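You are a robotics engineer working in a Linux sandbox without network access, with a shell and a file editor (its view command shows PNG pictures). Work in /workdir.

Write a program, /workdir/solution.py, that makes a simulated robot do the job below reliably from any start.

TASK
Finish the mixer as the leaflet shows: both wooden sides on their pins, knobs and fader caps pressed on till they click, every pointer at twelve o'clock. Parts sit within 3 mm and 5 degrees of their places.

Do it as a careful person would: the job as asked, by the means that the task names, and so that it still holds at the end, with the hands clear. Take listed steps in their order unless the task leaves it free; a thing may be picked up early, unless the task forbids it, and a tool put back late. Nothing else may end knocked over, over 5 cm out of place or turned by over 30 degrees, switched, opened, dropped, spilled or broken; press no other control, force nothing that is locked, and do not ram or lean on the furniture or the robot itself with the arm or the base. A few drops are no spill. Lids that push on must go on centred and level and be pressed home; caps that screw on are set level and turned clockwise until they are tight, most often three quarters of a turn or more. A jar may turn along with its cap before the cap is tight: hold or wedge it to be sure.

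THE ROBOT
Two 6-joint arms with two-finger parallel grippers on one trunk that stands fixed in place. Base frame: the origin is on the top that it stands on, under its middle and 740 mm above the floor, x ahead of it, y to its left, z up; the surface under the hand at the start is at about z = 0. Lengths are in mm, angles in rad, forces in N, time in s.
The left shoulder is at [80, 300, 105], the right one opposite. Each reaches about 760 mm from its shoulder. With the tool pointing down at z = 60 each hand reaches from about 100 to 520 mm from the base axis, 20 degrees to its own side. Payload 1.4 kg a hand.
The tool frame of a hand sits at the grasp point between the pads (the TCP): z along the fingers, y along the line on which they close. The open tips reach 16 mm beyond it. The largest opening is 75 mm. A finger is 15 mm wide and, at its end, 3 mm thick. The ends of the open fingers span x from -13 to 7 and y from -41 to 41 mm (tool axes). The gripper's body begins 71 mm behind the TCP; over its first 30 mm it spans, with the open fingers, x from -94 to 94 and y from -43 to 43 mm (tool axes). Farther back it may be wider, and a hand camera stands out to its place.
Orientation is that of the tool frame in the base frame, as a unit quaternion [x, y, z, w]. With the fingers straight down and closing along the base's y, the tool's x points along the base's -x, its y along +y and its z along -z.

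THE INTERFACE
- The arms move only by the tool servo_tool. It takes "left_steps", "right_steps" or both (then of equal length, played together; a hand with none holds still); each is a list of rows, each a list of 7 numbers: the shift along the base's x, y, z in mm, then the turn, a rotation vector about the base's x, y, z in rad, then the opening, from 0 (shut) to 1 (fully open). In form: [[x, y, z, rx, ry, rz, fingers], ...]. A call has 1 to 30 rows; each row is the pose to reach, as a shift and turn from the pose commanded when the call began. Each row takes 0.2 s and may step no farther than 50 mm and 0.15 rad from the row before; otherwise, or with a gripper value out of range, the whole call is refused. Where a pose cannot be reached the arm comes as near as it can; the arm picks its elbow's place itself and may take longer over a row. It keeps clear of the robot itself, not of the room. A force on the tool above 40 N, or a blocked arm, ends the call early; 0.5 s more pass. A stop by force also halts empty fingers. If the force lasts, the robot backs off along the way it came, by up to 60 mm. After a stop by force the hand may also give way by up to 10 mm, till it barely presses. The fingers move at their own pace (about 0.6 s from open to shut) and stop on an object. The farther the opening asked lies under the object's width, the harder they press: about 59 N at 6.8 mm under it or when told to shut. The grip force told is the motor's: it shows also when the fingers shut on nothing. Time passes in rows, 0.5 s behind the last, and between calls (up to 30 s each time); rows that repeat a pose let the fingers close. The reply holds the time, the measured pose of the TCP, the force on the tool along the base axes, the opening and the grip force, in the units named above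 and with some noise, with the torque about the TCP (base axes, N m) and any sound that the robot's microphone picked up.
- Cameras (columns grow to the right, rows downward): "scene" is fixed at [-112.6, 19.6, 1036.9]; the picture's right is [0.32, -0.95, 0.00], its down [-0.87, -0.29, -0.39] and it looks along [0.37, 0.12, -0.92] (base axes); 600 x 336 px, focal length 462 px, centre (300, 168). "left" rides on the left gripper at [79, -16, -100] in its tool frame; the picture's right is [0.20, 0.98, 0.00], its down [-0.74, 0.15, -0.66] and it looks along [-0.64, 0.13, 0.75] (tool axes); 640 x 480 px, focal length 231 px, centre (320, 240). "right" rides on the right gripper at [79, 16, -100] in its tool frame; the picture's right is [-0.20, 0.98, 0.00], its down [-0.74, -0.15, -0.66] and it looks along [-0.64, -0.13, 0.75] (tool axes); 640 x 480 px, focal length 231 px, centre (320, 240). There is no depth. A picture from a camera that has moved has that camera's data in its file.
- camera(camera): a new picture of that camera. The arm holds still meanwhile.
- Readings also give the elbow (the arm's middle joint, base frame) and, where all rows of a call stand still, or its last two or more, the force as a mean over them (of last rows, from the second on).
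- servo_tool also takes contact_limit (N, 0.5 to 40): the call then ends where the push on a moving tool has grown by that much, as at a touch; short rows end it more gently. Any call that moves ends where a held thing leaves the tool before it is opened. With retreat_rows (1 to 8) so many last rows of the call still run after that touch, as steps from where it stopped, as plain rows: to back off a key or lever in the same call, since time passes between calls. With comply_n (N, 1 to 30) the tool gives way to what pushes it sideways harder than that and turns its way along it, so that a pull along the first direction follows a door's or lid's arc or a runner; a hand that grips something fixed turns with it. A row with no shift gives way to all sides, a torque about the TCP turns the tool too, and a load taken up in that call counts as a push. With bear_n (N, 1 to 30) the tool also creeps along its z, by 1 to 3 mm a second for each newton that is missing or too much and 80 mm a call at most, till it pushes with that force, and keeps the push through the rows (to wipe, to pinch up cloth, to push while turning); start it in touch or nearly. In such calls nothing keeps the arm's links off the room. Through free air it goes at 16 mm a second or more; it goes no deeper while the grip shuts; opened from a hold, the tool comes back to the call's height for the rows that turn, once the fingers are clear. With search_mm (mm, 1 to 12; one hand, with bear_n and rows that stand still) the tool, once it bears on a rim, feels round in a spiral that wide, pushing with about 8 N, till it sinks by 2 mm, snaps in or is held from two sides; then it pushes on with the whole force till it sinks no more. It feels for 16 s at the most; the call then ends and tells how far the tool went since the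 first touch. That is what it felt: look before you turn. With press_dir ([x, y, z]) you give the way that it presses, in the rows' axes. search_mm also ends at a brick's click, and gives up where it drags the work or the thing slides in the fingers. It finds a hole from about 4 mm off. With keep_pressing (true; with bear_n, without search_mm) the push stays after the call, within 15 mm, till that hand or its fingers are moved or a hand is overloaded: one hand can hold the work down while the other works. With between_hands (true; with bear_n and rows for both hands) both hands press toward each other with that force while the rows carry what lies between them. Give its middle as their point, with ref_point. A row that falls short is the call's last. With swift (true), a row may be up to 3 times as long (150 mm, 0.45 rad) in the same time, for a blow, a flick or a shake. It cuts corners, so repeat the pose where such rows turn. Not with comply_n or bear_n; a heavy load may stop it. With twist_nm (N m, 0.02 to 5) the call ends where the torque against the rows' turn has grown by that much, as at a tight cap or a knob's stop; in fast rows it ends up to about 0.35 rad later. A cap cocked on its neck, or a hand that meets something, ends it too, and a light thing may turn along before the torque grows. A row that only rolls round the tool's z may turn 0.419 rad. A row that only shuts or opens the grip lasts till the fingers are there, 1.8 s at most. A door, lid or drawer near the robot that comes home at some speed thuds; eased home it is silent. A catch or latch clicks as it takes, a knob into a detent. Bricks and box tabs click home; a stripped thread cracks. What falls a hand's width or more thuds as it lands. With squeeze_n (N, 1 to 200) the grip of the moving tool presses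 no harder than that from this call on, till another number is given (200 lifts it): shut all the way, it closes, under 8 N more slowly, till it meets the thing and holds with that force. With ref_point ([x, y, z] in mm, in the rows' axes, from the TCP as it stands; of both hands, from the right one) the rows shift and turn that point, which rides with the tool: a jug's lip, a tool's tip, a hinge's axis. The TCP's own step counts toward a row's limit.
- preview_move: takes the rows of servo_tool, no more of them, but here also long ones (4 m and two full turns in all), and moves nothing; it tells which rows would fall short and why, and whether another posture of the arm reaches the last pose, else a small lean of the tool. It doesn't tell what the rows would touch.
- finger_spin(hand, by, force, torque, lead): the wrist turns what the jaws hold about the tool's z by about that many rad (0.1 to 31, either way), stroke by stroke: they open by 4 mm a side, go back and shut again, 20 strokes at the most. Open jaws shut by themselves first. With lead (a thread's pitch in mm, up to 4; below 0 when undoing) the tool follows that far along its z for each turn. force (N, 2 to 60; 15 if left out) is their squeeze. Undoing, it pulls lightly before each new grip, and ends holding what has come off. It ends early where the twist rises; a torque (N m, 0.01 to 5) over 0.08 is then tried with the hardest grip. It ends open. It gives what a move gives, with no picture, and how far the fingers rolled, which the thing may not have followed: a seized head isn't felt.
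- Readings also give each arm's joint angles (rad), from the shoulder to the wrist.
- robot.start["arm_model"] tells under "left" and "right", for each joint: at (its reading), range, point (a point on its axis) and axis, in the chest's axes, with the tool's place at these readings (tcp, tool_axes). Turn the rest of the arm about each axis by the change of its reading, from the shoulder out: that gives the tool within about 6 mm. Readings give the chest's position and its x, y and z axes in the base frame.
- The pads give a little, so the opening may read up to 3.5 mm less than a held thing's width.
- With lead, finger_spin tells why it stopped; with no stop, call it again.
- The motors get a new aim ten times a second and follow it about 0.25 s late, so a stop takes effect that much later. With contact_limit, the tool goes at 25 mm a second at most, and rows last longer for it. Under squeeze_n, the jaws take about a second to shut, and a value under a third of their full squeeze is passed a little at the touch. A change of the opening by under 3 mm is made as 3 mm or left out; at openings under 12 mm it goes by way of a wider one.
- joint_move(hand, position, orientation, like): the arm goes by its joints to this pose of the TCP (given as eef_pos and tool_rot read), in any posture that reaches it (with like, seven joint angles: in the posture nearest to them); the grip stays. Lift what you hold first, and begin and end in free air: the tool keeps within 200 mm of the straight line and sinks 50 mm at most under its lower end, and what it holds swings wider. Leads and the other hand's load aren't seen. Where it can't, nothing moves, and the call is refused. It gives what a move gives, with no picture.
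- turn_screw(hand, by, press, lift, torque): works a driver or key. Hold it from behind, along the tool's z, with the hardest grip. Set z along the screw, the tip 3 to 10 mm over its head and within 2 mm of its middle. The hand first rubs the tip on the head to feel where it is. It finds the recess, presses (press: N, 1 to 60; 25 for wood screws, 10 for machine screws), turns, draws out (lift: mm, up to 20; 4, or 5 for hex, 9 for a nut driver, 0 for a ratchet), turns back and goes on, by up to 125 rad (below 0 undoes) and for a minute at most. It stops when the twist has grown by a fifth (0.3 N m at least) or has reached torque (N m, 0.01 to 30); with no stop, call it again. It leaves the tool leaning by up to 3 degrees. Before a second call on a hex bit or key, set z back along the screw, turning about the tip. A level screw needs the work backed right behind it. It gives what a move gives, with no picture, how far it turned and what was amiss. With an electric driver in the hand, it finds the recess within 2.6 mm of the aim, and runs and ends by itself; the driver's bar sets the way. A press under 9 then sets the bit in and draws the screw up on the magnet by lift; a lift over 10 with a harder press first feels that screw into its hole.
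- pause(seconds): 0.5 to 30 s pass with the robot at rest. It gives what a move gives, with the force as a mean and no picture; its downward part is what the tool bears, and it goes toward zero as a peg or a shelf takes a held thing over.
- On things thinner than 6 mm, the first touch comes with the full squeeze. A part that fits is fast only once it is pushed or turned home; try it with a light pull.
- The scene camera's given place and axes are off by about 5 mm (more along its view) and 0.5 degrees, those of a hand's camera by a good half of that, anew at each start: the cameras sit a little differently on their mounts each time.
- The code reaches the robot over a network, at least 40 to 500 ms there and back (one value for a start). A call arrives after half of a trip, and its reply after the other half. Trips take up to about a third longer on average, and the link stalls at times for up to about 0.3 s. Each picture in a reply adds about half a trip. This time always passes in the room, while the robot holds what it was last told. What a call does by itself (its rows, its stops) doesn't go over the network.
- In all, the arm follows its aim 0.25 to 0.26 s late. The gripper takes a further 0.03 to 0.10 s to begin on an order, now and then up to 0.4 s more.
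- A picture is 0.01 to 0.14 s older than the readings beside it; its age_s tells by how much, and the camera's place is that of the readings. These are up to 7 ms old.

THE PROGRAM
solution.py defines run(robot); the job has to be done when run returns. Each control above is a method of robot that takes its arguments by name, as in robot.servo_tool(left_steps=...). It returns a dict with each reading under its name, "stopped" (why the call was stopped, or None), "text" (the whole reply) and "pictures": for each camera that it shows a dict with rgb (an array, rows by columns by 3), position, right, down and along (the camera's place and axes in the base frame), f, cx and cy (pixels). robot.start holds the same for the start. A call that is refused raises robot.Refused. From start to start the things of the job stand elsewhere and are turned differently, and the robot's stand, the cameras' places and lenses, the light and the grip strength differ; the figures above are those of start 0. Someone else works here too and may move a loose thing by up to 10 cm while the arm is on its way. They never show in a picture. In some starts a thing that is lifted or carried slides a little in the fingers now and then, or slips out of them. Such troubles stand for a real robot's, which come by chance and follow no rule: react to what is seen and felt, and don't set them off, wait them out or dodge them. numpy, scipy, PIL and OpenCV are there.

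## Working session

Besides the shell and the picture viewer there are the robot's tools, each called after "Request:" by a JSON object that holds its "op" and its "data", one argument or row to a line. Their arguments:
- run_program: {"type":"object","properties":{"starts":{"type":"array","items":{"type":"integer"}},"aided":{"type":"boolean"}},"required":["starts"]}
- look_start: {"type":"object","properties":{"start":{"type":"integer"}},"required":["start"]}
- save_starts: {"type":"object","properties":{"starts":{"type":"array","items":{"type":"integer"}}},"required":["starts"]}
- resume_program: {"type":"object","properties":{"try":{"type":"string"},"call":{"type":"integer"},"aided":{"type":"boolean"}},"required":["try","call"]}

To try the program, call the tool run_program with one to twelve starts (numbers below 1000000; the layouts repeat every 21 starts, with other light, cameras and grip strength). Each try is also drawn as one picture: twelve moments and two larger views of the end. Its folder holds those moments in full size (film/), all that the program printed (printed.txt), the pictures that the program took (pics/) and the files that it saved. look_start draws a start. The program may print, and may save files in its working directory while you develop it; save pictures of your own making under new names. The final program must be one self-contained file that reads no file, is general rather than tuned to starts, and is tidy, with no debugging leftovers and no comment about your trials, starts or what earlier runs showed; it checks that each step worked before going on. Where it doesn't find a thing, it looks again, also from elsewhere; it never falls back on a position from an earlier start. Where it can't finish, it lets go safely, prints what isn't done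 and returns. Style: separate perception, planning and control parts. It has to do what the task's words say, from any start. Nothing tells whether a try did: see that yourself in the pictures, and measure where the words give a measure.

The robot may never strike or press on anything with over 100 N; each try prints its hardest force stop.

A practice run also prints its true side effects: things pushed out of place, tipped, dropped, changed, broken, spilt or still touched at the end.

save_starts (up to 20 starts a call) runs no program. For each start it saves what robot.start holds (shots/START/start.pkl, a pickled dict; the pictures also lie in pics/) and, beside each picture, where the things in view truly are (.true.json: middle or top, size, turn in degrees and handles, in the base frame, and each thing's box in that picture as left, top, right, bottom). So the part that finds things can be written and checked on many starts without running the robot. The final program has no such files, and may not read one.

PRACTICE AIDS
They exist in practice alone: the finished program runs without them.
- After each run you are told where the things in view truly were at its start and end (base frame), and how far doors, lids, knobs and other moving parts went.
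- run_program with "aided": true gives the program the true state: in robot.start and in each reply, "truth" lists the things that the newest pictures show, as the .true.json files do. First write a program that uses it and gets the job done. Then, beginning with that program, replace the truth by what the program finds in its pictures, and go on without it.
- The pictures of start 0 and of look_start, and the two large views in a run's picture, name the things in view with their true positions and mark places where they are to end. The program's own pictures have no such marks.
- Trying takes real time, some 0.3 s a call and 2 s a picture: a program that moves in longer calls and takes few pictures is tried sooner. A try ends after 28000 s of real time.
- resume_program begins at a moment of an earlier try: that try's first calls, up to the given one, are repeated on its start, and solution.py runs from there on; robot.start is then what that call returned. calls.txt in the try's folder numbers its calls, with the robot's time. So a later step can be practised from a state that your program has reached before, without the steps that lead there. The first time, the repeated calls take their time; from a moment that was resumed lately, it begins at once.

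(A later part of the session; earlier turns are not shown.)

```bash
cd /workdir; cat src/a_geometry.py src/b_robot.py src/c_job.py
```

```text
"""Finish the mixer: both wooden sides, then the knobs, then the fader caps.

The print on the mixer's faceplate is the measuring standard. The hand cameras
calibrate the arms against it, and each part is lined up with its pin, shaft or
lever in a picture that shows both the held part and that print.

Lengths are in mm and angles in rad. A pose is a 4 x 4 matrix; most functions
take stacks of them. Sections: geometry, robot model, job model, perception,
planning, control, the job.
"""
import itertools
from contextlib import contextmanager
from dataclasses import dataclass
from functools import cached_property

import cv2
import numpy as np
from scipy import ndimage
from scipy.optimize import linear_sum_assignment
from scipy.spatial import cKDTree
from scipy.spatial.transform import Rotation

X, Y, Z = 0, 1, 2
rad = np.radians


class Fault(Exception):
    """A step did not go as planned."""


# =============================================================================
# Geometry
# =============================================================================

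def shift(x=0.0, y=0.0, z=0.0):
    x, y, z = np.broadcast_arrays(x, y, z)
    pose = np.zeros(x.shape + (4, 4)) + np.eye(4)
    pose[..., X, 3], pose[..., Y, 3], pose[..., Z, 3] = x, y, z
    return pose


def turn(axis, angle):
    pose = np.zeros(np.shape(angle) + (4, 4)) + np.eye(4)
    i, j = (axis + 1) % 3, (axis + 2) % 3
    pose[..., i, i] = pose[..., j, j] = np.cos(angle)
    pose[..., j, i], pose[..., i, j] = np.sin(angle), -np.sin(angle)
    return pose


def make_pose(rotation, position):
    pose = shift(*np.moveaxis(np.asarray(position, float), -1, 0))
    pose[..., :3, :3] = rotation
    return pose


def invert(pose):
    back = np.swapaxes(pose[..., :3, :3], -1, -2)
    return make_pose(back, -(back @ pose[..., :3, 3:])[..., 0])


def apply(pose, points):
    """Points (n x 3) moved by a pose, or by each of a stack of poses."""
    return np.asarray(points) @ np.swapaxes(pose[..., :3, :3], -1, -2) + pose[..., None, :3, 3]


def from_twist(twist):
    """The pose of a rotation vector followed by a shift (six numbers)."""
    twist = np.array(twist, float)
    return make_pose(Rotation.from_rotvec(twist[..., :3]).as_matrix(), twist[..., 3:])


def to_twist(pose):
    rotation = Rotation.from_matrix(pose[..., :3, :3]).as_rotvec()
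    return np.concatenate([rotation, pose[..., :3, 3]], -1)


def wrap(angle, period=2 * np.pi):
    return (angle + period / 2) % period - period / 2


def yaw_of(pose):
    return np.arctan2(pose[..., Y, X], pose[..., X, X])


def norm(vectors):
    return np.linalg.norm(vectors, axis=-1)


def ring(radius, z, count=40):
    angles = np.arange(count) * 2 * np.pi / count
    return np.c_[radius * np.cos(angles), radius * np.sin(angles), np.full(count, z)]


def rectangle(half_x, half_y, z):
    return np.array([[half_x, half_y, z], [-half_x, half_y, z],
                     [-half_x, -half_y, z], [half_x, -half_y, z]], float)


def lattice(*axes):
    """Every combination of the given values, one per row."""
    return np.stack(np.meshgrid(*axes, indexing="ij"), -1).reshape(-1, len(axes)).astype(float)


# =============================================================================
# Robot model
# =============================================================================

SIDES = {"left": 1, "right": -1}
JOINT_LOW = np.array([-2.583, -1.536, 0.30, -1.536, -1.536, -2.059])
JOINT_HIGH = np.array([2.583, 2.059, 3.054, 1.536, 1.536, 2.059])
SHOULDER_OUT, UPPER_ARM, FOREARM, WRIST_LINK = 20.0, 264.0, (245.0, 60.0), 74.0
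DOWN = turn(Y, np.pi)
FLANGE = shift(-44.0, 0, -166.3) @ DOWN
LINK_WEIGHTS = ((1, (0, 0, 132), 14.7), (2, (122, 0, 30), 9.8), (3, (0, 0, -37), 4.4),
                (4, (0, 0, 0), 3.9), (5, (-5, 0, -70), 7.8))    # link, centre, N
JOINT_STIFFNESS = np.array([80, 80, 80, 10, 10, 10])           # N m per rad
POLE = np.array([-15.0, 0.0])
FULL_OPENING = 75.0
EMPTY_GRIP = 8.0            # fingers that shut farther than this hold no part
FINGERTIP = 16.0
FINGER_SECTIONS = ((16, -7, 3), (-10, -28, 7), (-30, -46, 16), (-52, -68, 25),
                   (-70, -94, 25))                              # z, back edge x, thickness
FINGER_FRONT = 6.0


def arm_base(side):
    return shift(60.0, 300.0 * side, 105.0)


def link_frames(q):
    """The frames of the six links and of the tool, relative to the arm's base."""
    q = np.moveaxis(np.asarray(q, float), -1, 0)
    steps = (turn(Z, q[0]), shift(SHOULDER_OUT) @ turn(Y, q[1]),
             shift(z=UPPER_ARM) @ turn(Y, q[2] - np.pi / 2),
             shift(FOREARM[0], 0, FOREARM[1]) @ turn(Y, q[3] - np.pi / 2),
             shift(z=-WRIST_LINK) @ turn(X, q[4]), turn(Z, q[5]), FLANGE)
    return list(itertools.accumulate(steps, np.matmul))


def forward(q):
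    return link_frames(q)[-1]


def inverse(tool):
    """Joint angles for a tool pose relative to the arm's base; NaN if out of reach."""
    wrist = tool @ invert(FLANGE)
    x, y, z = np.moveaxis(wrist[..., :3, 3], -1, 0)
    swing = np.arctan2(y, x)
    rest = turn(Z, -swing) @ wrist
    pitch = np.arctan2(rest[..., 0, 2], rest[..., 2, 2])
    lean = -np.arcsin(np.clip(rest[..., 1, 2], -1, 1))
    roll = np.arctan2(rest[..., 1, 0], rest[..., 1, 1])
    out = np.hypot(x, y) - SHOULDER_OUT + WRIST_LINK * np.sin(pitch)
    up = z + WRIST_LINK * np.cos(pitch)
    forearm = np.hypot(*FOREARM)
    cosine = (out ** 2 + up ** 2 - UPPER_ARM ** 2 - forearm ** 2) / (2 * UPPER_ARM * forearm)
    bend = np.arccos(np.where(abs(cosine) < 1, cosine, np.nan))
    shoulder = np.arctan2(out, up) - np.arctan2(forearm * np.sin(bend), UPPER_ARM + forearm * np.cos(bend))
    elbow = bend + np.arctan2(FOREARM[1], FOREARM[0])
    return np.stack([swing, shoulder, elbow, pitch + np.pi - shoulder - elbow, lean, roll], -1)


def joint_margin(q):
    """How far the joints are from their nearest limit; negative if out of reach."""
    return np.nan_to_num(np.minimum(q - JOINT_LOW, JOINT_HIGH - q).min(-1), nan=-1.0)


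def gravity_torques(q, weights=LINK_WEIGHTS):
    frames = link_frames(q)
    torques = np.zeros(np.shape(q))
    for link, centre, weight in weights:
        point = apply(frames[link], [centre])[..., 0, :]
        for joint, axis in enumerate((Z, Y, Y, Y, X, Z)[:link + 1]):
            arm, along = point - frames[joint][..., :3, 3], frames[joint][..., :3, axis]
            torques[..., joint] += weight * (arm[..., X] * along[..., Y] - arm[..., Y] * along[..., X]) / 1000
    return torques


def tool_attitude(heading, pitch=0.0):
    """Fingers down with the camera looking along the heading, then pitched forward."""
    return turn(Z, heading) @ turn(Y, -np.asarray(pitch)) @ DOWN


def camera_mount(side):
    axes = np.array([[0.203 * side, -0.739, -0.642], [0.979, 0.154 * side, 0.133 * side], [0, -0.656, 0.755]])
    return make_pose(Rotation.from_matrix(axes).as_matrix(), [78.5, -16.2 * side, -100.5])


def finger_corners(opening, side):
    """Corners of one finger in the tool frame, four for each cross-section."""
    return np.array([[(x, side * (opening / 2 + t), z) for x in (back, FINGER_FRONT) for t in (0, thick)]
                     for z, back, thick in FINGER_SECTIONS], float)


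def hand_points(opening, side):
    """Points on the hand's surface in the tool frame, for collision checks."""
    points = []
    for finger in SIDES.values():
        corners = finger_corners(opening, finger)
        corners = np.concatenate([corners, (corners[:, 1:2] + corners[:, 3:]) / 2], 1)
        points += [np.linspace(a, b, 4, endpoint=False).reshape(-1, 3) for a, b in zip(corners, corners[1:])]
    half = max(43.0, opening / 2 + 25)
    points.append(lattice(np.linspace(-94, 6, 6), np.linspace(-half, half, 5), [-71]))
    points.append(lattice([-94, -44, 6], [-half, half], [-101]))
    points.append(lattice([66, 100], np.array([-15, 15]) - 16 * side, [-95, -128]))
    points += [ring(32, z, 8) + [-44, 0, 0] for z in (-135, -170)]
    return np.vstack(points)


def wrist_points(q):
    """Points around the wrist motors and under the forearm, relative to the arm's base."""
    frames = link_frames(q)
    return np.concatenate([apply(frames[3], lattice([-40, 72], [-35, 35], [-100, -35, 30])),
                           apply(frames[2], lattice([90, 150, 210], [-35, 35], [25]))], -2)


def body_clearance(points):
    """For each set of points, the rough gap to the zones that the robot keeps free around its bases and pole."""
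    gaps = [norm(points[..., :2] - POLE) - 45]
    for side in SIDES.values():
        local = abs(points - arm_base(side)[:3, 3] * [1, 1, 0])
        gaps.append(norm(np.maximum(local - [7, 77, 40], 0)) - 37)
        gaps.append(np.hypot(norm(local[..., :2]), np.maximum(local[..., Z] - 130, 0)) - 59)
    return np.min(gaps, (0, -1))


def pole_clearance(side, q):
    """For each posture, how much nearer the robot lets forearm and wrist come to its pole."""
    spine = apply(arm_base(side) @ link_frames(q)[2], np.linspace(0, [FOREARM[0], 0, FOREARM[1]], 7))
    return norm(spine[..., :2] - POLE).min(-1) - 108


class Calibration:
    """Kalman filter for where the arms and the mixer truly are.

    For each arm the state holds the pose of its base, joint offsets, joint sag
    under gravity and the pose of the camera on its mount. The mixer's x, y and
    yaw come last.
    """

    ARM_SPREAD = np.r_[[0.02] * 3, [5.0] * 3, 0.02, 0.02, 0.02, 0.03, 0.04, 0.03,
                       0, 0.0015, 0.002, 0.005, 0.015, 0, [0.006] * 3, 2.0, 2.0, 3.5]
    SIZE = len(ARM_SPREAD)
    JOINT_NOISE = np.array([1.5, 1.0, 1.0, 1.2, 1.2, 1.2]) * 1e-3

    def __init__(self):
        self.state = np.zeros(2 * self.SIZE + 3)
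        self.covariance = np.diag(np.r_[self.ARM_SPREAD, self.ARM_SPREAD, 0, 0, 0] ** 2)

    def _first(self, side):
        return 0 if side > 0 else self.SIZE

    def _arm(self, side, state=None):
        state = self.state if state is None else state
        return np.split(state[..., self._first(side):self._first(side) + self.SIZE], 4, -1)

    def base(self, side):
        return arm_base(side) @ from_twist(self._arm(side)[0])

    def tool(self, side, q, state=None):
        """The true tool pose at these joint readings."""
        base, offsets, sag, _ = self._arm(side, state)
        return arm_base(side) @ from_twist(base) @ forward(q + offsets + sag * gravity_torques(q))

    def eye(self, side, state=None):
        """The camera's pose in the tool frame."""
        return camera_mount(side) @ from_twist(self._arm(side, state)[3])

    def camera(self, side, q, state=None):
        return self.tool(side, q, state) @ self.eye(side, state)

    def face(self, state=None):
        """The pose of the mixer's faceplate."""
        x, y, yaw = np.moveaxis((self.state if state is None else state)[..., -3:], -1, 0)
        return shift(x, y, FACE_HEIGHT) @ turn(Z, yaw)

    def joints(self, side, tool):
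        """The joint readings at which the tool truly has this pose."""
        _, offsets, sag, _ = self._arm(side)
        unsagged = inverse(invert(self.base(side)) @ tool) - offsets
        return unsagged - sag * gravity_torques(unsagged - sag * gravity_torques(unsagged))

    def set_mixer(self, pose):
        """Forget where the mixer was, and start from this rough pose."""
        self.state[-3:] = pose[X, 3], pose[Y, 3], yaw_of(pose)
        self.covariance[-3:] = self.covariance[:, -3:] = 0
        self.covariance[-3:, -3:] = np.diag([30.0, 30.0, 0.2]) ** 2

    def _correct(self, side, errors_of, noise):
        """One iterated Kalman step on a measurement's errors, given as a function of states.

        Returns the new state and covariance, and what was unexpected: as it is, and weighted.
        """
        state, step = self.state, 1e-5
        for _ in range(3):
            errors = errors_of(np.vstack([state, state + step * np.eye(len(state))]))
            slope = (errors[1:] - errors[0]).T / step
            by_joint = slope[:, self._first(side) + 6:self._first(side) + 12] * self.JOINT_NOISE
            spread = slope @ self.covariance @ slope.T + by_joint @ by_joint.T + noise
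            surprise = errors[0] + slope @ (self.state - state)
            weighted, gain = np.linalg.solve(spread, surprise), self.covariance @ slope.T
            state = self.state - gain @ weighted
        return state, self.covariance - gain @ np.linalg.solve(spread, gain.T), surprise, weighted

    def note_face(self, side, q, seen, seen_covariance):
        """Take in the faceplate's pose as a camera saw it; returns that pose, refined. It may have been moved."""
        def errors_of(states):
            return to_twist(invert(self.camera(side, q, states)) @ self.face(states) @ invert(seen))

        self.covariance[-3:, -3:] += np.diag([0.15, 0.15, 0.0005]) ** 2
        offset = invert(self.face()) @ self.camera(side, q) @ seen
        *_, surprise, weighted = self._correct(side, errors_of, seen_covariance)
        if surprise @ weighted > 60 and (norm(offset[:2, 3]) > 6 or abs(yaw_of(offset)) > rad(2.5)):
            log("  mixer moved", tw(offset), round(surprise @ weighted))  #DBG
            self.set_mixer(self.face() @ offset)
        self.state, self.covariance, _, weighted = self._correct(side, errors_of, seen_covariance)
        return from_twist(seen_covariance @ weighted) @ seen

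    def note_touch(self, side, q, point, height, spread):
        """Take in that a point of the tool frame rests on something at this height."""
        def errors_of(states):
            return apply(self.tool(side, q, states), [point])[..., Z] - height

        self.state, self.covariance, *_ = self._correct(side, errors_of, spread ** 2)


# =============================================================================
# Job model. The faceplate frame has x to the right, y toward twelve o'clock
# and z up. A part's frame lies in the middle of its underside; a knob's pointer
# and the long edges of caps and sides run along y.
# =============================================================================

FACE_HEIGHT = 48.0
FACE_HALF = (105.0, 95.0)
PLATE_HALF = (122.5, 95.0)
CONTROLS_HALF = np.array([92.0, 80.0, 31.0])       # a box from the table up that holds all shafts and levers
CHANNELS = (-82.0, -42.0, -2.0, 38.0, 80.0)
KNOB_ROWS = {"red": [(x, 68.0) for x in CHANNELS[:4]], "blue": [(x, 26.0) for x in CHANNELS[:4]],
             "yellow": [(CHANNELS[4], 47.0)]}
FADER_TRAVEL = (-76.0, -10.0)
TICK_PITCH = 7.5
BLADE_HALF = 4.0


def printed_marks():
    """Centres of the ticks beside the faders and of the dots around the shafts."""
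    marks = [(x + side * 10.5, -73 + TICK_PITCH * k) for x in CHANNELS for side in (-1, 1) for k in range(9)]
    for colour, shafts in KNOB_ROWS.items():
        radius = 16.5 if colour == "yellow" else 13.5
        marks += [(x + radius * np.sin(a), y + radius * np.cos(a))
                  for x, y in shafts for a in rad(27) * np.arange(-5, 6)]
    return np.c_[marks, np.zeros(len(marks))]


MARKS = printed_marks()


@dataclass(eq=False)
class Kind:
    """A sort of part. Its places are on the faceplate; a cap's y is where its lever is found."""
    colour: str
    form: str
    corners: np.ndarray
    places: list
    entry: float        # height of its underside over the faceplate when it meets its pin, shaft or lever
    seat: float         # the same when it is home

    def __post_init__(self):
        self.name, self.upright = f"{self.colour} {self.form}", self
        self.half = abs(self.corners).max(0) * [1, 1, 0.5]
        self.height = 2 * self.half[Z]
        self.period = 2 * np.pi if self.form == "knob" else np.pi
        self.marked = self.form in ("knob", "cap")      # with a pointer or a line on top


def knob(colour, radius):
    corners = np.vstack([ring(radius + 0.1, 0), ring(radius - 0.8, 17.2), ring(radius - 1.6, 18)])
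    return Kind(colour, "knob", corners, KNOB_ROWS[colour], 12.5, 1.5)


def cap(colour, channels):
    corners = np.vstack([rectangle(7, 12, 0), rectangle(6.5, 11.5, 13.4), rectangle(5.9, 10.9, 14)])
    return Kind(colour, "cap", corners, [(x, np.mean(FADER_TRAVEL)) for x in channels], 10.0, 1.5)


def fallen(kind):
    """The shapes that a knob or cap has after a fall. Quarter turns about y, that raise its +x end, right it."""
    on_side = turn(Y, np.pi / 2)
    shapes = []
    for attitude in on_side, on_side @ (on_side if kind.form == "knob" else turn(Z, np.pi / 2)):
        corners = apply(attitude, kind.corners - [0, 0, kind.half[Z]])
        shapes.append(Kind(kind.colour, "fallen", corners - [0, 0, corners[:, Z].min()], [], 0.0, 0.0))
        shapes[-1].upright = kind
    return shapes


SIDE_PANEL = Kind("walnut", "side", np.vstack([rectangle(8, 95, 0), rectangle(8, 95, 52.5), rectangle(6.5, 93.5, 54)]),
                  [(-114.0, 0.0), (114.0, 0.0)], -20.0, -42.5)
STEPS = (SIDE_PANEL, knob("red", 8.5), knob("blue", 8.5), knob("yellow", 11.5),
         cap("white", CHANNELS[:4]), cap("green", CHANNELS[4:]))
FALLEN = {kind: fallen(kind) if kind.marked else [] for kind in STEPS}
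BARE_CONTROL = Kind("steel", "control", np.vstack([rectangle(4.5, 4.5, 0), rectangle(4.5, 4.5, 13)]), [], 0.0, 0.0)
```

```bash
cd /workdir; sed -n 1,380p src/d_percep.py
```

```text
# =============================================================================
# Perception
# =============================================================================

class View:
    """One picture of a hand camera, with the arm's state when it was taken."""

    def __init__(self, picture, side, q, opening, calibration):
        self.rgb, self.focal = picture["rgb"], picture["f"]
        self.centre = np.array([picture["cx"], picture["cy"]], float)
        self.size = np.array(self.rgb.shape[1::-1])
        self.side, self.q, self.opening = side, q, opening
        self.locate(calibration)

    def locate(self, calibration):
        self.pose, self.eye = calibration.camera(self.side, self.q), calibration.eye(self.side)

    @property
    def tool(self):
        return self.pose @ invert(self.eye)

    def project(self, points):
        """Where points of the base frame show."""
        points = (points - self.pose[:3, 3]) @ self.pose[:3, :3]
        return points[..., :2] / np.maximum(points[..., 2:], 1.0) * self.focal + self.centre

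    def contains(self, pixels, margin=0):
        return ((pixels > margin) & (pixels < self.size - margin)).all(-1)

    def shows(self, pixels):
        """Which of these pixels lie in the picture and beside the hand."""
        shown = self.contains(pixels, 6)
        shown[shown] = ~self.hand_mask[tuple(pixels[shown].astype(int).T[::-1])]
        return shown

    def on_level(self, pixels, z):
        """Where the rays through these pixels meet a horizontal plane."""
        rays = np.c_[(pixels - self.centre) / self.focal, np.ones(len(pixels))] @ self.pose[:3, :3].T
        return self.pose[:3, 3] + rays * ((z - self.pose[Z, 3]) / np.minimum(rays[:, 2:], -1e-3))

    def silhouette(self, points):
        return cv2.convexHull(np.clip(self.project(points), -3000, 3000).astype(np.float32))[:, 0]

    def mask(self, bodies, margin):
        """The pixels within a margin of convex bodies, each given by its corners."""
        mask = np.zeros(self.rgb.shape[:2], np.uint8)
        for corners in bodies:
            cv2.fillConvexPoly(mask, self.silhouette(corners).astype(np.int32), 1)
        return cv2.dilate(mask, np.ones((2 * margin + 1,) * 2, np.uint8)) > 0

    @cached_property
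    def hand_mask(self):
        bodies = [lattice([-70, 8], [-46, 46], [-68, -101]), lattice([-70, 0], [-32, 32], [-101, -125])]
        for finger in SIDES.values():
            corners = finger_corners(self.opening, finger)
            bodies += [np.vstack(pair) for pair in zip(corners, corners[1:])]
        return self.mask([apply(self.tool, body) for body in bodies], 4)


def in_view(eye, tools, points, farthest):
    """For each tool pose and point, whether the hand's camera would see it well and past the fingers."""
    rays = apply(invert(tools), points) - eye[:3, 3]
    directions = rays @ eye[:3, :3]
    framed = (abs(directions[..., :2]) < directions[..., 2:] * [1.3, 0.98]).all(-1)
    at_fingers = eye[:3, 3] + rays * (eye[X, 3] - FINGER_FRONT) / np.maximum(-rays[..., :1], 1e-3)
    hidden = (at_fingers[..., Z] < 30) & (abs(at_fingers[..., Y]) < 14 + 0.45 * abs(FINGERTIP - at_fingers[..., Z]))
    return framed & ~hidden & (norm(rays) < farthest)


def sample(image, pixels):
    """The image's values at a two-dimensional array of pixel positions."""
    pixels = (pixels - 0.5).astype(np.float32)
    return cv2.remap(image, pixels[..., 0], pixels[..., 1], cv2.INTER_CUBIC, borderMode=cv2.BORDER_REPLICATE)


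# ---- The faceplate ----------------------------------------------------------

def bright_spots(view):
    """Centres of small bright marks, as directions in the camera frame."""
    grey = view.rgb.astype(np.float32).mean(2)
    ground = cv2.medianBlur(grey.astype(np.uint8), 11).astype(np.float32)
    rise = np.clip(grey - ground, 0, None)
    count, labels, stats, _ = cv2.connectedComponentsWithStats((rise > np.maximum(10, 0.2 * ground)).astype(np.uint8))
    grown = np.where(labels > 0, labels, cv2.dilate(labels.astype(np.float32), np.ones((3, 3))).astype(int)).ravel()
    rows, columns = np.indices(grey.shape) + 0.5
    mass = np.bincount(grown, rise.ravel(), count) + 1e-9
    centres = np.stack([np.bincount(grown, (rise * c).ravel(), count) / mass for c in (columns, rows)], 1)
    whole = (stats[:, :2] > 0).all(1) & (stats[:, :2] + stats[:, 2:4] < view.size).all(1)
    return (centres[whole & (stats[:, 4] <= 110)] - view.centre) / view.focal


@dataclass
class FaceFix:
    """The faceplate's pose in a camera's frame. The score counts the marks that fit."""
    pose: np.ndarray
    covariance: np.ndarray = None
    score: float = 0.0


def lock_on_marks(pose, spots, focal):
    """Refine the faceplate's pose by pairing its marks with the nearest bright spots."""
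    for reach in (3, 3, 3, 2.5, 2, 1.5, 1, 0.5, 0.5):
        points = apply(pose, MARKS)
        depth = np.maximum(points[:, Z], 1.0)
        expected = points[:, :2] / depth[:, None]
        distance, nearest = spots.query(expected)
        limit = np.maximum(reach / depth, 0.7 / focal)
        paired = (distance < limit) & (depth > 30)
        if paired.sum() < 10:
            return FaceFix(pose)
        (x, y), near, zero = expected[paired].T, 1 / depth[paired], np.zeros(paired.sum())
        weight = np.tile(1 / np.hypot(1, 3 * distance[paired] / limit[paired]), 2)
        slope = np.r_[np.c_[-x * y, 1 + x * x, -y, near, zero, -x * near],
                      np.c_[-1 - y * y, x * y, x, zero, near, -y * near]] * weight[:, None]
        error = (spots.data[nearest[paired]] - expected[paired]).T.ravel() * weight
        information = slope.T @ slope + 1e-12 * np.eye(6)
        pose = from_twist(np.linalg.solve(information, slope.T @ error)) @ pose
    score = np.exp(-(distance[paired] * focal / 0.4) ** 2).sum()
    return FaceFix(pose, np.linalg.inv(information) * (0.4 / focal) ** 2, score)


def better_fix(fix, rival):
    """The first fix, unless the rival is clearly better."""
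    return rival if rival.score > 1.1 * fix.score + 3 else fix


def track_face(view, face):
    """The faceplate's pose, given that it is within a few mm of where it is expected.

    The faders' ticks also fit when they are one place off, so those poses get their chance.
    """
    spots = cKDTree(bright_spots(view))
    fix = lock_on_marks(invert(view.pose) @ face, spots, view.focal)
    rivals = [lock_on_marks(fix.pose @ shift(y=step), spots, view.focal) for step in (-TICK_PITCH, TICK_PITCH)]
    return better_fix(fix, max(rivals, key=lambda rival: rival.score))


def search_face(view, face, reach, yaws, tilts):
    """The faceplate's pose, by a vote over shifts, turns and camera tilts about the expected one."""
    spots = cKDTree(bright_spots(view))
    pixels = spots.data * view.focal + view.centre
    expected_camera, guesses = view.pose, []
    for about_x, about_y in itertools.product(tilts, tilts):
        view.pose = expected_camera @ from_twist([about_x, about_y, 0, 0, 0, 0])
        found = view.on_level(pixels, FACE_HEIGHT)[:, :2] - face[:2, 3]
        found = found[norm(found) < reach + 130]
        for yaw in yaw_of(face) + yaws:
            cells = ((found[:, None] - apply(turn(Z, yaw), MARKS)[:, :2]).reshape(-1, 2) + reach) / 2
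            cells = cells[((cells >= 0) & (cells < reach)).all(1)].astype(int)
            votes = np.bincount(cells @ [reach, 1], minlength=reach ** 2).reshape(reach, reach).astype(np.float32)
            votes = cv2.GaussianBlur(votes, (0, 0), 0.7) - cv2.GaussianBlur(votes, (0, 0), 3)
            for _ in range(2):
                i, j = np.unravel_index(votes.argmax(), votes.shape)
                place = face[:3, 3] + [2 * i + 1 - reach, 2 * j + 1 - reach, 0]
                guesses.append((votes[i, j], invert(view.pose) @ shift(*place) @ turn(Z, yaw)))
                votes[max(i - 2, 0):i + 3, max(j - 2, 0):j + 3] = 0
    view.pose = expected_camera
    guesses.sort(key=lambda guess: -guess[0])
    return max((lock_on_marks(pose, spots, view.focal) for _, pose in guesses[:30]), key=lambda fix: fix.score)


def find_mixer(views):
    """The faceplate's rough pose, from wherever small bright marks crowd together; or None."""
    crowds = []
    for view in views:
        places = view.on_level(bright_spots(view) * view.focal + view.centre, FACE_HEIGHT)
        places = places[norm(places - view.pose[:3, 3]) < 520]
        if len(places):
            crowd = max(norm(places[:, None] - places) < 110, key=np.sum)
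            crowds.append((crowd.sum(), view, places[crowd].mean(0)))
    best_score, best_pose = 40.0, None
    for _, view, middle in sorted(crowds, key=lambda crowd: -crowd[0]):
        fix = search_face(view, shift(*middle), 100, rad(np.arange(0, 360, 3)), rad([-3, 0, 3]))
        if fix.score > best_score:
            best_score, best_pose = fix.score, view.pose @ fix.pose
        if best_score > 90:
            break
    return best_pose


def lever_evidence(view, face, channel, ys):
    """For each y, how clearly both ends of a light blade show on this fader's dark slot."""
    camera, step = apply(invert(face), view.pose[None, :3, 3])[0], ys[1] - ys[0]
    pixels = view.project(apply(face, lattice([channel], ys, [1.0])))
    light = np.log(sample(view.rgb.astype(np.float32).mean(2), pixels[None])[0].clip(0) + 15)
    usable = view.shows(pixels) & (ys > ys[0] + 1.5) & (ys < ys[-1] - 1.5)
    rise = ndimage.gaussian_filter1d(light, 0.7 / step, order=1) / step * usable
    overhang = (ys - camera[Y]) * min(1 / abs(channel - camera[X]), 8.5 / camera[Z])
    ends = [-end * np.interp(ys + end * (BLADE_HALF + np.maximum(end * overhang, 0)), ys, rise) for end in (-1, 1)]
    return np.minimum(*ends).clip(0) * np.exp(-abs(overhang) / 3) * norm(np.gradient(pixels, axis=0))


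def find_lever(sightings, channel):
    """The y of a fader's lever, from views with the faceplate's pose in each."""
    ys = np.arange(*FADER_TRAVEL, 0.1)
    return ys[sum(lever_evidence(view, face, channel, ys) for view, face in sightings).argmax()]


# ---- Loose parts ------------------------------------------------------------

HUES = {"red": (-30, 20, 0.45), "yellow": (-105, -68, 0.5),
        "green": (-168, -120, 0.4), "blue": (105, 152, 0.33)}       # from, to (degrees), least depth
SURE = 1.1      # the trust from which a sighted part is taken for real


@dataclass(eq=False)
class Part:
    """A part on the table. Support grows with each sighting; doubt is less for a near and full view."""
    kind: Kind
    pose: np.ndarray
    support: float
    doubt: float
    misses: int = 0     # how often it was singled out and came to nothing

    @property
    def on_mixer(self):
        return self.pose[Z, 3] > FACE_HEIGHT / 2

    @property
    def trust(self):
        return self.support / 3 ** self.misses

    def overlaps(self, other):
        offset = abs((invert(self.pose) @ other.pose)[:2, 3])
        return other.kind.upright is self.kind.upright and (offset < ((25, 130) if self.kind is SIDE_PANEL else 20)).all()


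def table_tint(views):
    """The colour that the grey table has in these views of one camera."""
    colours = []
    for view in views:
        pixels = lattice(np.arange(10, view.size[0], 12), np.arange(10, 0.4 * view.size[1], 12))
        places = view.on_level(pixels, 0)
        columns, rows = pixels[(places[:, X] > 0) & (norm(places - view.pose[:3, 3]) < 500)].astype(int).T
        colours.append(view.rgb[rows, columns])
    return np.median(np.vstack(colours), 0)


def log_colours(view, tint):
    return np.log(cv2.GaussianBlur(view.rgb * (1 / tint).astype(np.float32), (0, 0), 0.8) + 0.07)


def colour_masks(view, tint):
    """For each colour, pairs of masks: pixels that clearly have it, and those that may."""
    logs = log_colours(view, tint)
    redness, blueness = logs[..., 0] - logs[..., 1], logs[..., 2] - logs[..., 1]
    hue, depth = np.degrees(np.arctan2(blueness, redness)), np.hypot(redness, blueness)
    masks = {colour: [((hue > low) & (hue < high) & (depth > least),) * 2]
             for colour, (low, high, least) in HUES.items()}
    light = cv2.morphologyEx(logs.mean(2), cv2.MORPH_CLOSE, np.ones((3, 3), np.uint8))
    levels = [(light > level) & (depth < 0.3) for level in np.arange(-0.3, 1.1, 0.11)]
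    masks["white"] = list(zip(levels[1:], levels))
    wood = (redness + 0.45 * blueness > 0.08) & (redness > 0.12) & (redness < 0.5) & (blueness < 0) & (light > -1.2)
    masks["walnut"] = [(wood, wood)]
    return masks


def fill_of(hull, layers):
    """The area within a convex outline, and each layer's count of pixels there."""
    low = np.maximum(hull.min(0).astype(int), 0)
    high = np.maximum(hull.max(0).astype(int) + 1, 0)
    window = layers[low[1]:high[1], low[0]:high[0]]
    if not window.size:
        return np.zeros(layers.shape[2])
    inside = cv2.fillConvexPoly(np.zeros(window.shape[:2], np.uint8), np.int32((hull - low - 0.5) * 8), 1, shift=3)
    return window[inside > 0].sum(0)


def match_silhouette(view, kind, pose, layers):
    """Slide and turn a standing part until it covers the colour best. Returns its pose and the match."""
    core = kind.corners[kind.corners[:, Z] > 0] if kind.colour == "white" else kind.corners
    halo = kind.corners + [5, 60 if kind is SIDE_PANEL else 5, 5] * np.sign(kind.corners - [0, 0, kind.half[Z]])
    least_shown = 0.25 if kind is SIDE_PANEL else 0.75

    def match(pose):
        hull = view.silhouette(apply(pose, core))
        clear, _, seen = fill_of(hull, layers)
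        around = fill_of(view.silhouette(apply(pose, halo)), layers)[1]
        around -= fill_of(view.silhouette(apply(pose, kind.corners)), layers)[1]
        return clear / (max(seen, least_shown * cv2.contourArea(hull), 1) + around)

    best, lever = match(pose), kind.half[Y]
    for step in (32, 16, 8, 4, 2, 1) if kind.form == "side" else (2, 1):
        moves = [shift(x=step), shift(y=step)] + [turn(Z, step / lever)] * (kind.form != "knob")
        moves += [invert(move) for move in moves]
        for _ in range(4):
            score, moved = max(((match(pose @ move), pose @ move) for move in moves), key=lambda pair: pair[0])
            if score <= best:
                break
            best, pose = score, moved
    return pose, best


def find_parts(view, tint, kinds, blind, level=0.0):
    """The parts on a level that a view shows outside its blind pixels. Only a nearer look tells if one has fallen."""
    found, masks = [], colour_masks(view, tint)
    for kind in kinds:
        height = level + kind.height * (0.85 if kind.colour == "white" else 0.5)
        for clear, maybe in masks[kind.colour]:
            layers = np.dstack([clear & ~blind, maybe & ~blind, ~blind])
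            _, labels, stats, centres = cv2.connectedComponentsWithStats(layers[..., 0].astype(np.uint8))
            places = view.on_level(centres + 0.5, height)
            distances = norm(places - view.pose[:3, 3])
            depths = (places - view.pose[:3, 3]) @ view.pose[:3, Z]
            sizes = stats[:, 4] * (depths / view.focal) ** 2 * depths / distances / (4 * kind.half[X] * kind.half[Y])
            for i in np.flatnonzero((stats[:, 4] > 20) & (sizes > 0.25) & (sizes < 4.5) & (places[:, X] > -45)
                                    & (places[:, X] < 700) & (distances < 700)):
                spread = np.cov(view.on_level(np.argwhere(labels == i)[:, ::-1] + 0.5, height)[:, :2].T)
                across = np.linalg.eigh(spread)[1][:, 0]
                start = shift(*places[i, :2], level) @ turn(Z, np.arctan2(across[Y], across[X]))
                pose, match = match_silhouette(view, kind, start, layers)
                if match > (0.72 if kind is SIDE_PANEL else 0.62):
                    pose = pose @ turn(Z, pointer_turn(view, kind, pose)) if kind.form == "knob" else pose
                    hull = view.silhouette(apply(pose, kind.corners))
                    hidden = max(1 - fill_of(hull, layers)[2] / cv2.contourArea(hull), 0)
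                    found.append(Part(kind.upright, pose, match, distances[i] * (1 + 2 * hidden) / match))
    found.sort(key=lambda part: -part.support)
    return [part for i, part in enumerate(found) if not any(map(part.overlaps, found[:i]))]


# ---- The exact pose of one part ---------------------------------------------

FAINT_EDGE, CLEAR_EDGE = 3.3, 11.0      # in grey levels a pixel
SIDE_TOP = rectangle(7.5, 94.5, 53.5)


def ink(view, kind):
    """An image in which the part's pointer or line is bright."""
    rgb = view.rgb.astype(np.float32)
    return rgb.min(2) if kind.colour in ("red", "blue") else -rgb.max(2)


def marking(kind):
    """Points along a knob's pointer or a cap's line, and the direction across it."""
    if kind.form == "knob":
        return lattice([0], np.linspace(1, kind.half[Y] - 2.4, 8), [kind.height + 0.08]), np.array([1.0, 0, 0])
    return lattice(np.linspace(-4, 4, 8), [0], [kind.height]), np.array([0, 1.0, 0])


def pointer_turn(view, kind, pose):
    """How far a knob's pointer is turned from the pose's y axis, roughly."""
    angles = rad(np.arange(-180, 180, 4))
    rays = apply(pose @ turn(Z, angles), marking(kind)[0][1:-1])
    strength = sample(ink(view, kind), view.project(rays)).mean(1)
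    return angles[ndimage.gaussian_filter1d(strength, 2, mode="wrap").argmax()]


def contour(view, corners, pose):
    """Points of a convex body on its silhouette, and the outward direction in the picture at each."""
    pixels = view.project(apply(pose, corners))
    first = cv2.convexHull(pixels.astype(np.float32), returnPoints=False)[:, 0]
    second = np.roll(first, -1)
    along = pixels[second] - pixels[first]
    ends = np.r_[0, np.cumsum(norm(along))]
    steps = np.arange(0.75, ends[-1], max(1.5, ends[-1] / 600))
    edge = np.searchsorted(ends, steps) - 1
    share = ((steps - ends[edge]) / norm(along)[edge])[:, None]
    normals = along[edge, ::-1] * [1, -1] / norm(along)[edge, None]
    normals *= np.sign(((pixels[first[edge]] - pixels.mean(0)) * normals).sum(1))[:, None]
    return corners[first[edge]] * (1 - share) + corners[second[edge]] * share, normals


def outline(view, kind, pose):
    """A part's contour; for a side, that of its top face too."""
    bodies = [kind.corners] + [SIDE_TOP] * (kind is SIDE_PANEL)
    return map(np.vstack, zip(*(contour(view, corners, pose) for corners in bodies)))


def edge_offsets(image, pixels, normals, reach, span):
    """How far along each normal the strongest nearby edge lies, and its strength, over a span of neighbours."""
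    offsets = np.arange(-reach - 1, reach + 1.01, 0.5)
    profiles = sample(image, pixels[:, None] + offsets[:, None] * normals[:, None])
    profiles = ndimage.uniform_filter1d(profiles, span, axis=0)
    slopes, offsets = norm(profiles[:, 2:] - profiles[:, :-2]), offsets[1:-1]
    peak = np.clip((slopes * np.exp(-(offsets / reach) ** 2 / 2)).argmax(1), 1, len(offsets) - 2)
    before, top, after = np.take_along_axis(slopes, peak[:, None] + [-1, 0, 1], 1).T
    return offsets[peak] + 0.25 * np.clip((before - after) / np.minimum(before - 2 * top + after, -1e-6), -2, 2), top
```

```bash
cd /workdir; sed -n 381,740p src/d_percep.py
```

```text
def line_profiles(view, kind, pose):
    """Rows of pixel positions that cross the pointer or line, and the ink at each."""
    points, across = marking(kind)
    crossings = points[:, None] + np.linspace(-2.4, 2.4, 25)[:, None] * across
    pixels = view.project(apply(pose, crossings))
    return pixels, sample(ink(view, kind), pixels)


def shows_marking(view, kind, pose):
    """Whether the pointer or line, if there is any, is where it belongs."""
    if not kind.marked:
        return True
    profile = line_profiles(view, kind, pose)[1].mean(0)
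    middle, flank = profile[10:15].mean(), max(profile[:5].mean(), profile[-5:].mean())
    return middle - flank > 0.09 * (max(abs(middle), abs(flank)) + 10)


def line_offsets(view, kind, pose):
    """Points of the pointer or line, with normals, how far off it shows and its contrast."""
    pixels, profiles = line_profiles(view, kind, pose)
    flanks = np.linspace(profiles[:, :2].mean(1), profiles[:, -2:].mean(1), profiles.shape[1]).T
    contrast = (profiles - flanks).max(1)
    mass = np.clip(profiles - flanks - 0.25 * contrast[:, None], 1e-6, None)
    shown = (pixels * mass[..., None]).sum(1) / mass.sum(1)[:, None]
    centres = pixels[:, profiles.shape[1] // 2]
    normal = (centres[-1] - centres[0])[::-1] * [1, -1] / norm(centres[-1] - centres[0])
    return marking(kind)[0], np.tile(normal, (len(centres), 1)), (shown - centres) @ normal, contrast


def fit_part(view, kind, pose, pivot, spread, held=False):
    """Refine a part's pose on its outline and marking. Returns it and the share of the outline that fits.

    The spread says how far the pose may be off: turns about and shifts along the pivot's axes.
    """
    rgb = view.rgb.astype(np.float32)
    image = np.dstack([rgb.mean(2) * (1.0 if kind.colour == "white" else 0.35),
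                       rgb[..., 0] - rgb[..., 1], rgb[..., 2] - rgb[..., 1]])
    prior, twist = np.array(spread, float) ** -2, np.zeros(6)
    start = invert(pivot) @ pose
    for stage, reach in enumerate((5, 4, 3, 2, 2, 1.5, 1.5)):
        pose = pivot @ from_twist(twist) @ start
        if stage == 3 and kind.form == "knob" and spread[Z] > 0.1:
            twist[Z] += pointer_turn(view, kind, pose)
            pose = pivot @ from_twist(twist) @ start
        points, normals = outline(view, kind, pose)
        pixels, in_tool = view.project(apply(pose, points)), apply(invert(view.tool) @ pose, points)
        if held and kind.form != "side":
            free = (in_tool[:, X] > FINGER_FRONT + 2) | (abs(in_tool[:, Y]) < view.opening / 2 - 2.5)
        else:
            free = view.shows(pixels)
        if free.sum() < 12:
            return pose, 0.0
        points, normals = points[free], normals[free]
        offsets, strength = edge_offsets(image, pixels[free], normals, reach, 5 if kind is SIDE_PANEL else 3)
        on_end = abs(points[:, Y]) > 90         # of a side: short, but all that tells its place lengthwise
        share = np.average((abs(offsets) < 1) & (strength > FAINT_EDGE), weights=1 + 4 * on_end)
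        weights = np.clip(strength / CLEAR_EDGE, 0, 1) ** 2 / 0.6 ** 2
        if stage >= 3 and kind.marked:
            on_line, across, line, contrast = line_offsets(view, kind, pose)
            points, normals, offsets = np.r_[points, on_line], np.r_[normals, across], np.r_[offsets, line]
            weights = np.r_[weights, np.clip(contrast / 20, 0, 1) ** 2 / 0.15 ** 2]
        trials = view.project(apply(pivot @ from_twist(twist + 1e-4 * np.eye(7, 6, -1)) @ start, points))
        slope = ((trials[1:] - trials[0]) * normals).sum(-1).T / 1e-4
        change = np.zeros(6)
        for tightness in (1.5, 3, 4.5, 6):
            robust = weights / (1 + ((offsets - slope @ change) * tightness / reach) ** 2)
            change = np.linalg.solve(slope.T @ (slope * robust[:, None]) + np.diag(prior),
                                     slope.T @ (robust * offsets) - prior * twist)
        twist += change
    return pivot @ from_twist(twist) @ start, share


def fit_standing(view, kind, pose):
    """The exact pose of a part that stands upright near this pose, and the share of its outline that fits."""
    turning = 0.2 if kind.form == "knob" else 0.08
    return fit_part(view, kind, pose, pose, [1e-4, 1e-4, turning, 3, 3, 0.01])


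def recognise(view, kind, guesses, least=0.4):
    """The exact pose of a part that stands within a few mm of a guess, or None if too little of its outline fits.

    The likeliest guess comes first. This goes by outline and marking, so it also works in the hand's deep shadow.
    """
    starts = [(0, 0), (0, 5), (0, -5), (4, 0), (-4, 0)] + [(0, 10), (0, -10), (0, 15), (0, -15)] * (kind is SIDE_PANEL)
    fits = [fit_standing(view, kind, guess @ shift(*start)) for start in starts for guess in guesses]
    fits = [(pose, share) for pose, share in fits if shows_marking(view, kind, pose)]
    best = max((share for _, share in fits), default=0)
    log("  recognise", np.round([f[1] for f in fits], 2))  #DBG
    return next((pose for pose, share in fits if share > max(best - 0.08, least)), None)


def identify(view, kind, guesses):
    """How a part of a kind lies near a guess: the shape that fits best and its pose, or None if none fits well.

    Of attitudes that fit about equally, it is upright if its marking shows, else turned as the first guess is.
    """
    starts = shift(*lattice([0, 5, -5], [0, 5, -5]).T[:, [0, 1, 2, 3, 6]])[:, None] @ turn(Z, rad(np.arange(0, 360, 45)))
    fits = [(shape, *fit_standing(view, shape, guess @ start))
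            for shape in [kind, *FALLEN[kind]] for guess in guesses for start in starts.reshape(-1, 4, 4)]
    fits = [(shape, pose, share) for shape, pose, share in fits if shows_marking(view, shape, pose)]
    best = max(share for _, _, share in fits)
    log("  identify", [round(max([f[2] for f in fits if f[0] is s], default=0), 2) for s in [kind, *FALLEN[kind]]])  #DBG
    return next(((shape, pose) for shape, pose, share in fits if share > max(best - 0.08, 0.7)), None)


class Hold:
    """Where a part sits in the fingers, kept relative to the hand's camera."""

    def __init__(self, move, calibration, in_tool):
        self.move, self.kind, self.calibration = move, move.kind, calibration
        self.in_camera = invert(calibration.eye(move.side)) @ in_tool

    @property
    def in_tool(self):
        return self.calibration.eye(self.move.side) @ self.in_camera

    @property
    def points(self):
        return apply(self.in_tool, lattice([-1, 1], np.linspace(-1, 1, 7), [0, 2]) * self.kind.half)

    @property
    def twist(self):
        """How far the part is turned in the fingers from how it was meant to be gripped."""
        return yaw_of(self.move.grasp @ self.in_tool)

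    def _fit(self, view, spread, drop=0.0):
        slides = [0, 5, -5, 10, -10] if self.kind is SIDE_PANEL else [0]
        guesses = view.pose @ self.in_camera @ shift(0, slides, -drop)
        fits = [fit_part(view, self.kind, guess, guess, spread, held=True) for guess in guesses]
        best = max(share for _, share in fits)
        pose, share = next(fit for fit in fits if fit[1] > best - 0.1)
        seen = share > (0.25 if self.kind is SIDE_PANEL else 0.4)
        seen &= self.kind.form != "knob" or shows_marking(view, self.kind, pose)
        log("  hold", [round(float(share), 2) * (1 if seen else -1)], tw(invert(view.pose @ self.in_camera) @ pose))  #DBG
        if seen:
            self.in_camera = invert(view.pose) @ pose
        return seen

    def measure(self, view):
        """Find the part right after it was gripped, when its height in the fingers is known."""
        if self.kind is SIDE_PANEL:
            return self._fit(view, [0.003, 0.003, 0.02, 1.5, 4, 0.01])
        return self._fit(view, [0.003, 0.003, 0.025, 2.5, 2.5, 0.01])

    def follow(self, view):
        """Find the part again; it may have slid down since."""
        if self.kind is SIDE_PANEL:
            return self._fit(view, [0.001, 0.001, 0.01, 0.2, 2, 0.01])
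        turning = 0.018 if self.kind.form == "knob" else 0.003
        return any(self._fit(view, [0.003, 0.003, turning, 0.2, 0.2, 3], drop) for drop in (0, 5))

    def deepen(self, drop):
        """The part proved to hang that much lower. It looks as it did, so it lies farther along the line of sight."""
        sight = apply(self.in_camera, [[0, 0, self.kind.height]])[0]
        self.in_camera = shift(*sight * drop / -(sight @ self.in_camera[:3, Z])) @ self.in_camera


# ---- Everything else on the table -------------------------------------------

def stereo_points(first, second, known):
    """Points on textured things above the table that two neighbouring views both show, but for the known bodies."""
    focal, size = 150.0, (520, 330)
    baseline = second.pose[:3, 3] - first.pose[:3, 3]
    right = baseline / norm(baseline)
    down = np.cross(first.pose[:3, Z] + second.pose[:3, Z], right)
    axes = np.c_[right, down / norm(down), np.cross(right, down / norm(down))]
    lens = np.array([[focal, 0, size[0] / 2], [0, focal, size[1] / 2], [0, 0, 1]])
    images, usable = [], []
    for view in (first, second):
        own = np.array([[view.focal, 0, view.centre[0] - 0.5], [0, view.focal, view.centre[1] - 0.5], [0, 0, 1]])
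        warp = lens @ axes.T @ view.pose[:3, :3] @ np.linalg.inv(own)
        grey = cv2.GaussianBlur(cv2.cvtColor(view.rgb, cv2.COLOR_RGB2GRAY), (0, 0), 0.8)
        images.append(cv2.warpPerspective(grey, warp, size))
        unknown = np.uint8(~view.hand_mask & ~view.mask(known, 1))
        usable.append(cv2.erode(cv2.warpPerspective(unknown, warp, size), np.ones((7, 7))) > 0)
    matcher = cv2.StereoSGBM_create(0, 80, 5, P1=200, P2=1600, disp12MaxDiff=1, uniquenessRatio=12,
                                    speckleWindowSize=200, speckleRange=1)
    disparity = matcher.compute(*images) / 16
    texture = cv2.blur(abs(cv2.Sobel(np.log(images[0] + np.float32(15)), -1, 1, 0)), (5, 5))
    rows, columns = np.nonzero((disparity > 8) & usable[0] & (texture > 0.1))
    both = usable[1][rows, np.maximum(columns - disparity[rows, columns].round().astype(int), 0)]
    rows, columns = rows[both], columns[both]
    rays = np.c_[columns, rows, np.ones(len(rows))] @ np.linalg.inv(lens).T @ axes.T
    rays *= (focal * norm(baseline) / disparity[rows, columns])[:, None]
    points, ranges, height = first.pose[:3, 3] + rays, norm(rays), first.pose[Z, 3]
    return points[(ranges > 0.76 * height) & (ranges < 2 * height) & (points[:, Z] > 14 + 0.03 * ranges)
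                  & (points[:, Z] < height - 110)]


def seen_through(view, tint, points):
    """Which points have nothing but bare table behind them in this view, so that nothing is there."""
    logs, window = log_colours(view, tint), np.ones((9, 9), np.uint8)
    even = cv2.morphologyEx(logs[..., 1], cv2.MORPH_GRADIENT, window) < 0.16
    bare = even & (np.ptp(logs, axis=2) < 0.16) & (abs(logs[..., 1] + 0.05) < 0.35)
    pixels = view.project(points)
    through = view.shows(pixels) & (points[:, Z] < view.pose[Z, 3] - 0.4 * norm(points - view.pose[:3, 3]))
    through[through] = bare[tuple(pixels[through].astype(int).T[::-1])]
    return through


# ---- All that is known of the table -----------------------------------------

@dataclass(eq=False)
class Slot:
    """A part's place on the faceplate."""
    kind: Kind
    x: float
    y: float
    filled: bool = False
    flaw: str = ""


def solid_distance(points, pose, half, rounded=False):
    """Distance to a box or an upright cylinder that stands on the pose; negative inside."""
    local = abs((points - pose[:3, 3]) @ pose[:3, :3] - [0, 0, half[Z]])
    if rounded:
        local[..., X], local[..., Y] = np.hypot(local[..., X], local[..., Y]), 0
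    beyond = local - half
    return norm(np.maximum(beyond, 0)) + np.minimum(beyond.max(-1), 0)


class Scene:
    """The loose parts, the mixer's slots, and a distance map of everything else on the table."""

    CELL, CORNER, CELLS = 8.0, np.array([-160.0, -960.0, 0.0]), (125, 240, 50)
    SPOTS = lattice(np.arange(-20, 660, 20), np.arange(-760, 761, 20), [0])

    def __init__(self, calibration):
        self.calibration = calibration
        self.slots = [Slot(kind, *place) for kind in STEPS for place in kind.places]
        self.parts = []
        self.tints = {}
        self.clutter = np.full(self.CELLS, 500.0)
        self.unseen = np.ones(len(self.SPOTS))      # the odds that a part there has gone unnoticed
        self.missing = None     # the kind of a lost part, which may have fallen over or onto the mixer

    def open_slots(self, kind):
        return [slot for slot in self.slots if slot.kind is kind and not slot.filled]

    def candidates(self, kind, least_trust=0.0):
        """The most trusted parts of a kind, one for each open slot."""
        parts = [part for part in self.parts if part.kind.upright is kind and part.trust > least_trust]
        return sorted(parts, key=lambda part: -part.trust)[:len(self.open_slots(kind))]

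    def loose(self):
        likely = [part for kind in STEPS for part in self.candidates(kind)]
        return [part for part in self.parts if part in likely or part.support > SURE]

    def fitted(self):
        face = self.calibration.face()
        return [(slot.kind, face @ shift(slot.x, slot.y, slot.kind.seat)) for slot in self.slots if slot.filled]

    def bare_controls(self):
        face = self.calibration.face()
        return [(BARE_CONTROL, face @ shift(slot.x, slot.y)) for slot in self.slots if not slot.filled]

    def note_parts(self, view, target=None):
        """Update the loose parts from a view, which is aimed at the target if any. Returns those that it shows."""
        mixer = view.mask([apply(self.calibration.face(), lattice([-1, 1], [-1, 1], [-3, 14]) * [*FACE_HALF, 1])], 4)
        blind = view.hand_mask | view.mask([apply(pose, kind.corners) for kind, pose in self.fitted()], 4)
        tint, kinds, sightings, shown = self.tints[view.side], list(filter(self.open_slots, STEPS)), [], []
        if self.missing in kinds:
            kinds += FALLEN[self.missing]
            sightings = find_parts(view, tint, [self.missing, *FALLEN[self.missing]], blind | ~mixer, FACE_HEIGHT)
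        blind |= mixer
        for sighting in sightings + find_parts(view, tint, kinds, blind):
            known = next(filter(sighting.overlaps, self.parts), None)
            if known is None:
                self.parts.append(known := Part(sighting.kind, sighting.pose, 0.0, np.inf))
            if known is target or sighting.doubt < 1.1 * known.doubt:
                known.pose, known.doubt = sighting.pose, sighting.doubt
            known.support = min(known.support + min((350 / sighting.doubt) ** 2, 2), 4)
            shown.append(known)
        blind |= view.mask([apply(part.pose, part.kind.corners) for part in shown if part.kind is SIDE_PANEL]
                           + [apply(self.calibration.face(), lattice([-1, 1], [-1, 1], [-48, 0]) * [*PLATE_HALF, 1])], 6)
        for part in [part for part in self.parts if part not in shown]:
            pixels = view.project(apply(part.pose, part.kind.corners))
            near = norm(part.pose[:3, 3] - view.pose[:3, 3]) < 300 and view.contains(pixels, 15).all()
            if near and not blind[tuple(pixels.astype(int).T[::-1])].any():
                if part.kind is SIDE_PANEL or recognise(view, part.kind, [part.pose]) is None:
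                    self.doubt(part)
        self.unseen *= 1 - self.sight_chances(view.side, view.tool[None])[0]
        return shown

    def doubt(self, part):
        """A part did not show where it should have."""
        part.support -= 2
        self.parts = [part for part in self.parts if part.support > 0]

    def suspect(self, pose, radius, odds):
        """A part may be anywhere this near to a pose."""
        self.unseen += odds * (norm(self.SPOTS[:, :2] - pose[:2, 3]) < radius)

    def in_sight(self, side, tools, points, ignore=None):
        """For pairs of a tool pose and a point low over the table, whether nothing stands between camera and point."""
        points = np.where(self._mixer_distance(points)[:, None] < 1, points * [1, 1, 0] + [0, 0, 2 * CONTROLS_HALF[Z]], points)
        rays = (tools @ self.calibration.eye(side))[:, :3, 3] - points
        lines = points[:, None] + np.array([[8], [22], [36], [48], [60], [80]]) * (rays / rays[:, Z:])[:, None]
        return (self.clearance(lines, ignore) > 5) & (body_clearance(lines) > -10)

    def visible(self, side, tools, points, farthest, ignore=None):
        """For each tool pose and each point low over the table, whether the hand's camera has a good view of it."""
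        visible = in_view(self.calibration.eye(side), tools, points, farthest)
        i, j = np.nonzero(visible)
        visible[i, j] = self.in_sight(side, tools[i], points[j], ignore)
        return visible

    def sight_chances(self, side, tools):
        """For each tool pose and spot of the table, the chance that a view would find a small part there."""
        distances = norm((tools @ self.calibration.eye(side))[:, None, :3, 3] - self.SPOTS)
        return self.visible(side, tools, self.SPOTS, 480) * 0.8 * np.exp(-(distances / 380) ** 4)

    def map_clutter(self, sweeps, views):
        """Build the distance map from the surfaces that the sweeps show; all that lies under one counts as solid."""
        sides = [apply(part.pose, part.kind.corners) for part in self.candidates(SIDE_PANEL, SURE)]
        points = np.vstack([stereo_points(*pair, sides) for sweep in sweeps for pair in zip(sweep, sweep[1:])])
        points = points[sum(seen_through(view, self.tints[view.side], points) for view in views) < 2]
        points = points[(self._mixer_distance(points) > 25) & (body_clearance(points[:, None] * [1, 1, 0]) > 58)]
        for part in self.loose():
            points = points[solid_distance(points, part.pose, part.kind.half) > 22]
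        edges = [low + self.CELL * np.arange(count + 1) for low, count in zip(self.CORNER, self.CELLS)]
        counts = np.histogramdd(points, edges)[0]
        labels, count = ndimage.label(counts >= 2, np.ones((3, 3, 3)))
        surface = (np.bincount(labels.ravel()) >= 30)[labels] & (labels > 0)
        solid = np.logical_or.accumulate(surface[..., ::-1], 2)[..., ::-1]
        if solid.any():
            self.clutter = (ndimage.distance_transform_edt(~solid) - ndimage.distance_transform_edt(solid)) * self.CELL

    def _mixer_distance(self, points):
        foot = self.calibration.face() @ shift(z=-FACE_HEIGHT)
        return np.minimum(solid_distance(points, foot, np.r_[PLATE_HALF, FACE_HEIGHT / 2]),
                          solid_distance(points, foot, CONTROLS_HALF))

    def clearance(self, points, ignore=None, on_mixer=None, leeway=0.0):
        """For each set of points, the gap to the nearest thing.

        For a hand that works on the mixer, a list of the things to keep clear of takes the mixer's place.
        The clutter is only roughly known: its distance counts half, and the leeway is added to that.
        """
        cells = np.moveaxis((points - self.CORNER) / self.CELL - 0.5, -1, 0)
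        gaps = ndimage.map_coordinates(self.clutter, cells, order=1, mode="nearest").min(-1) / 2 - 3 + leeway
        if on_mixer is None:
            gaps = np.minimum(gaps, self._mixer_distance(points).min(-1))
        low, high = points.min(-2), points.max(-2)
        loose = [(part.kind, part.pose) for part in self.loose() if part is not ignore]
        for kind, pose in self.fitted() + loose + (on_mixer or []):
            corners = apply(pose, kind.corners)
            near = (low < corners.max(0) + 30).all(-1) & (high > corners.min(0) - 30).all(-1)
            distances = solid_distance(points[near], pose, kind.half, kind.form == "knob")
            gaps[near] = np.minimum(gaps[near], distances.min(-1))
        return gaps
```

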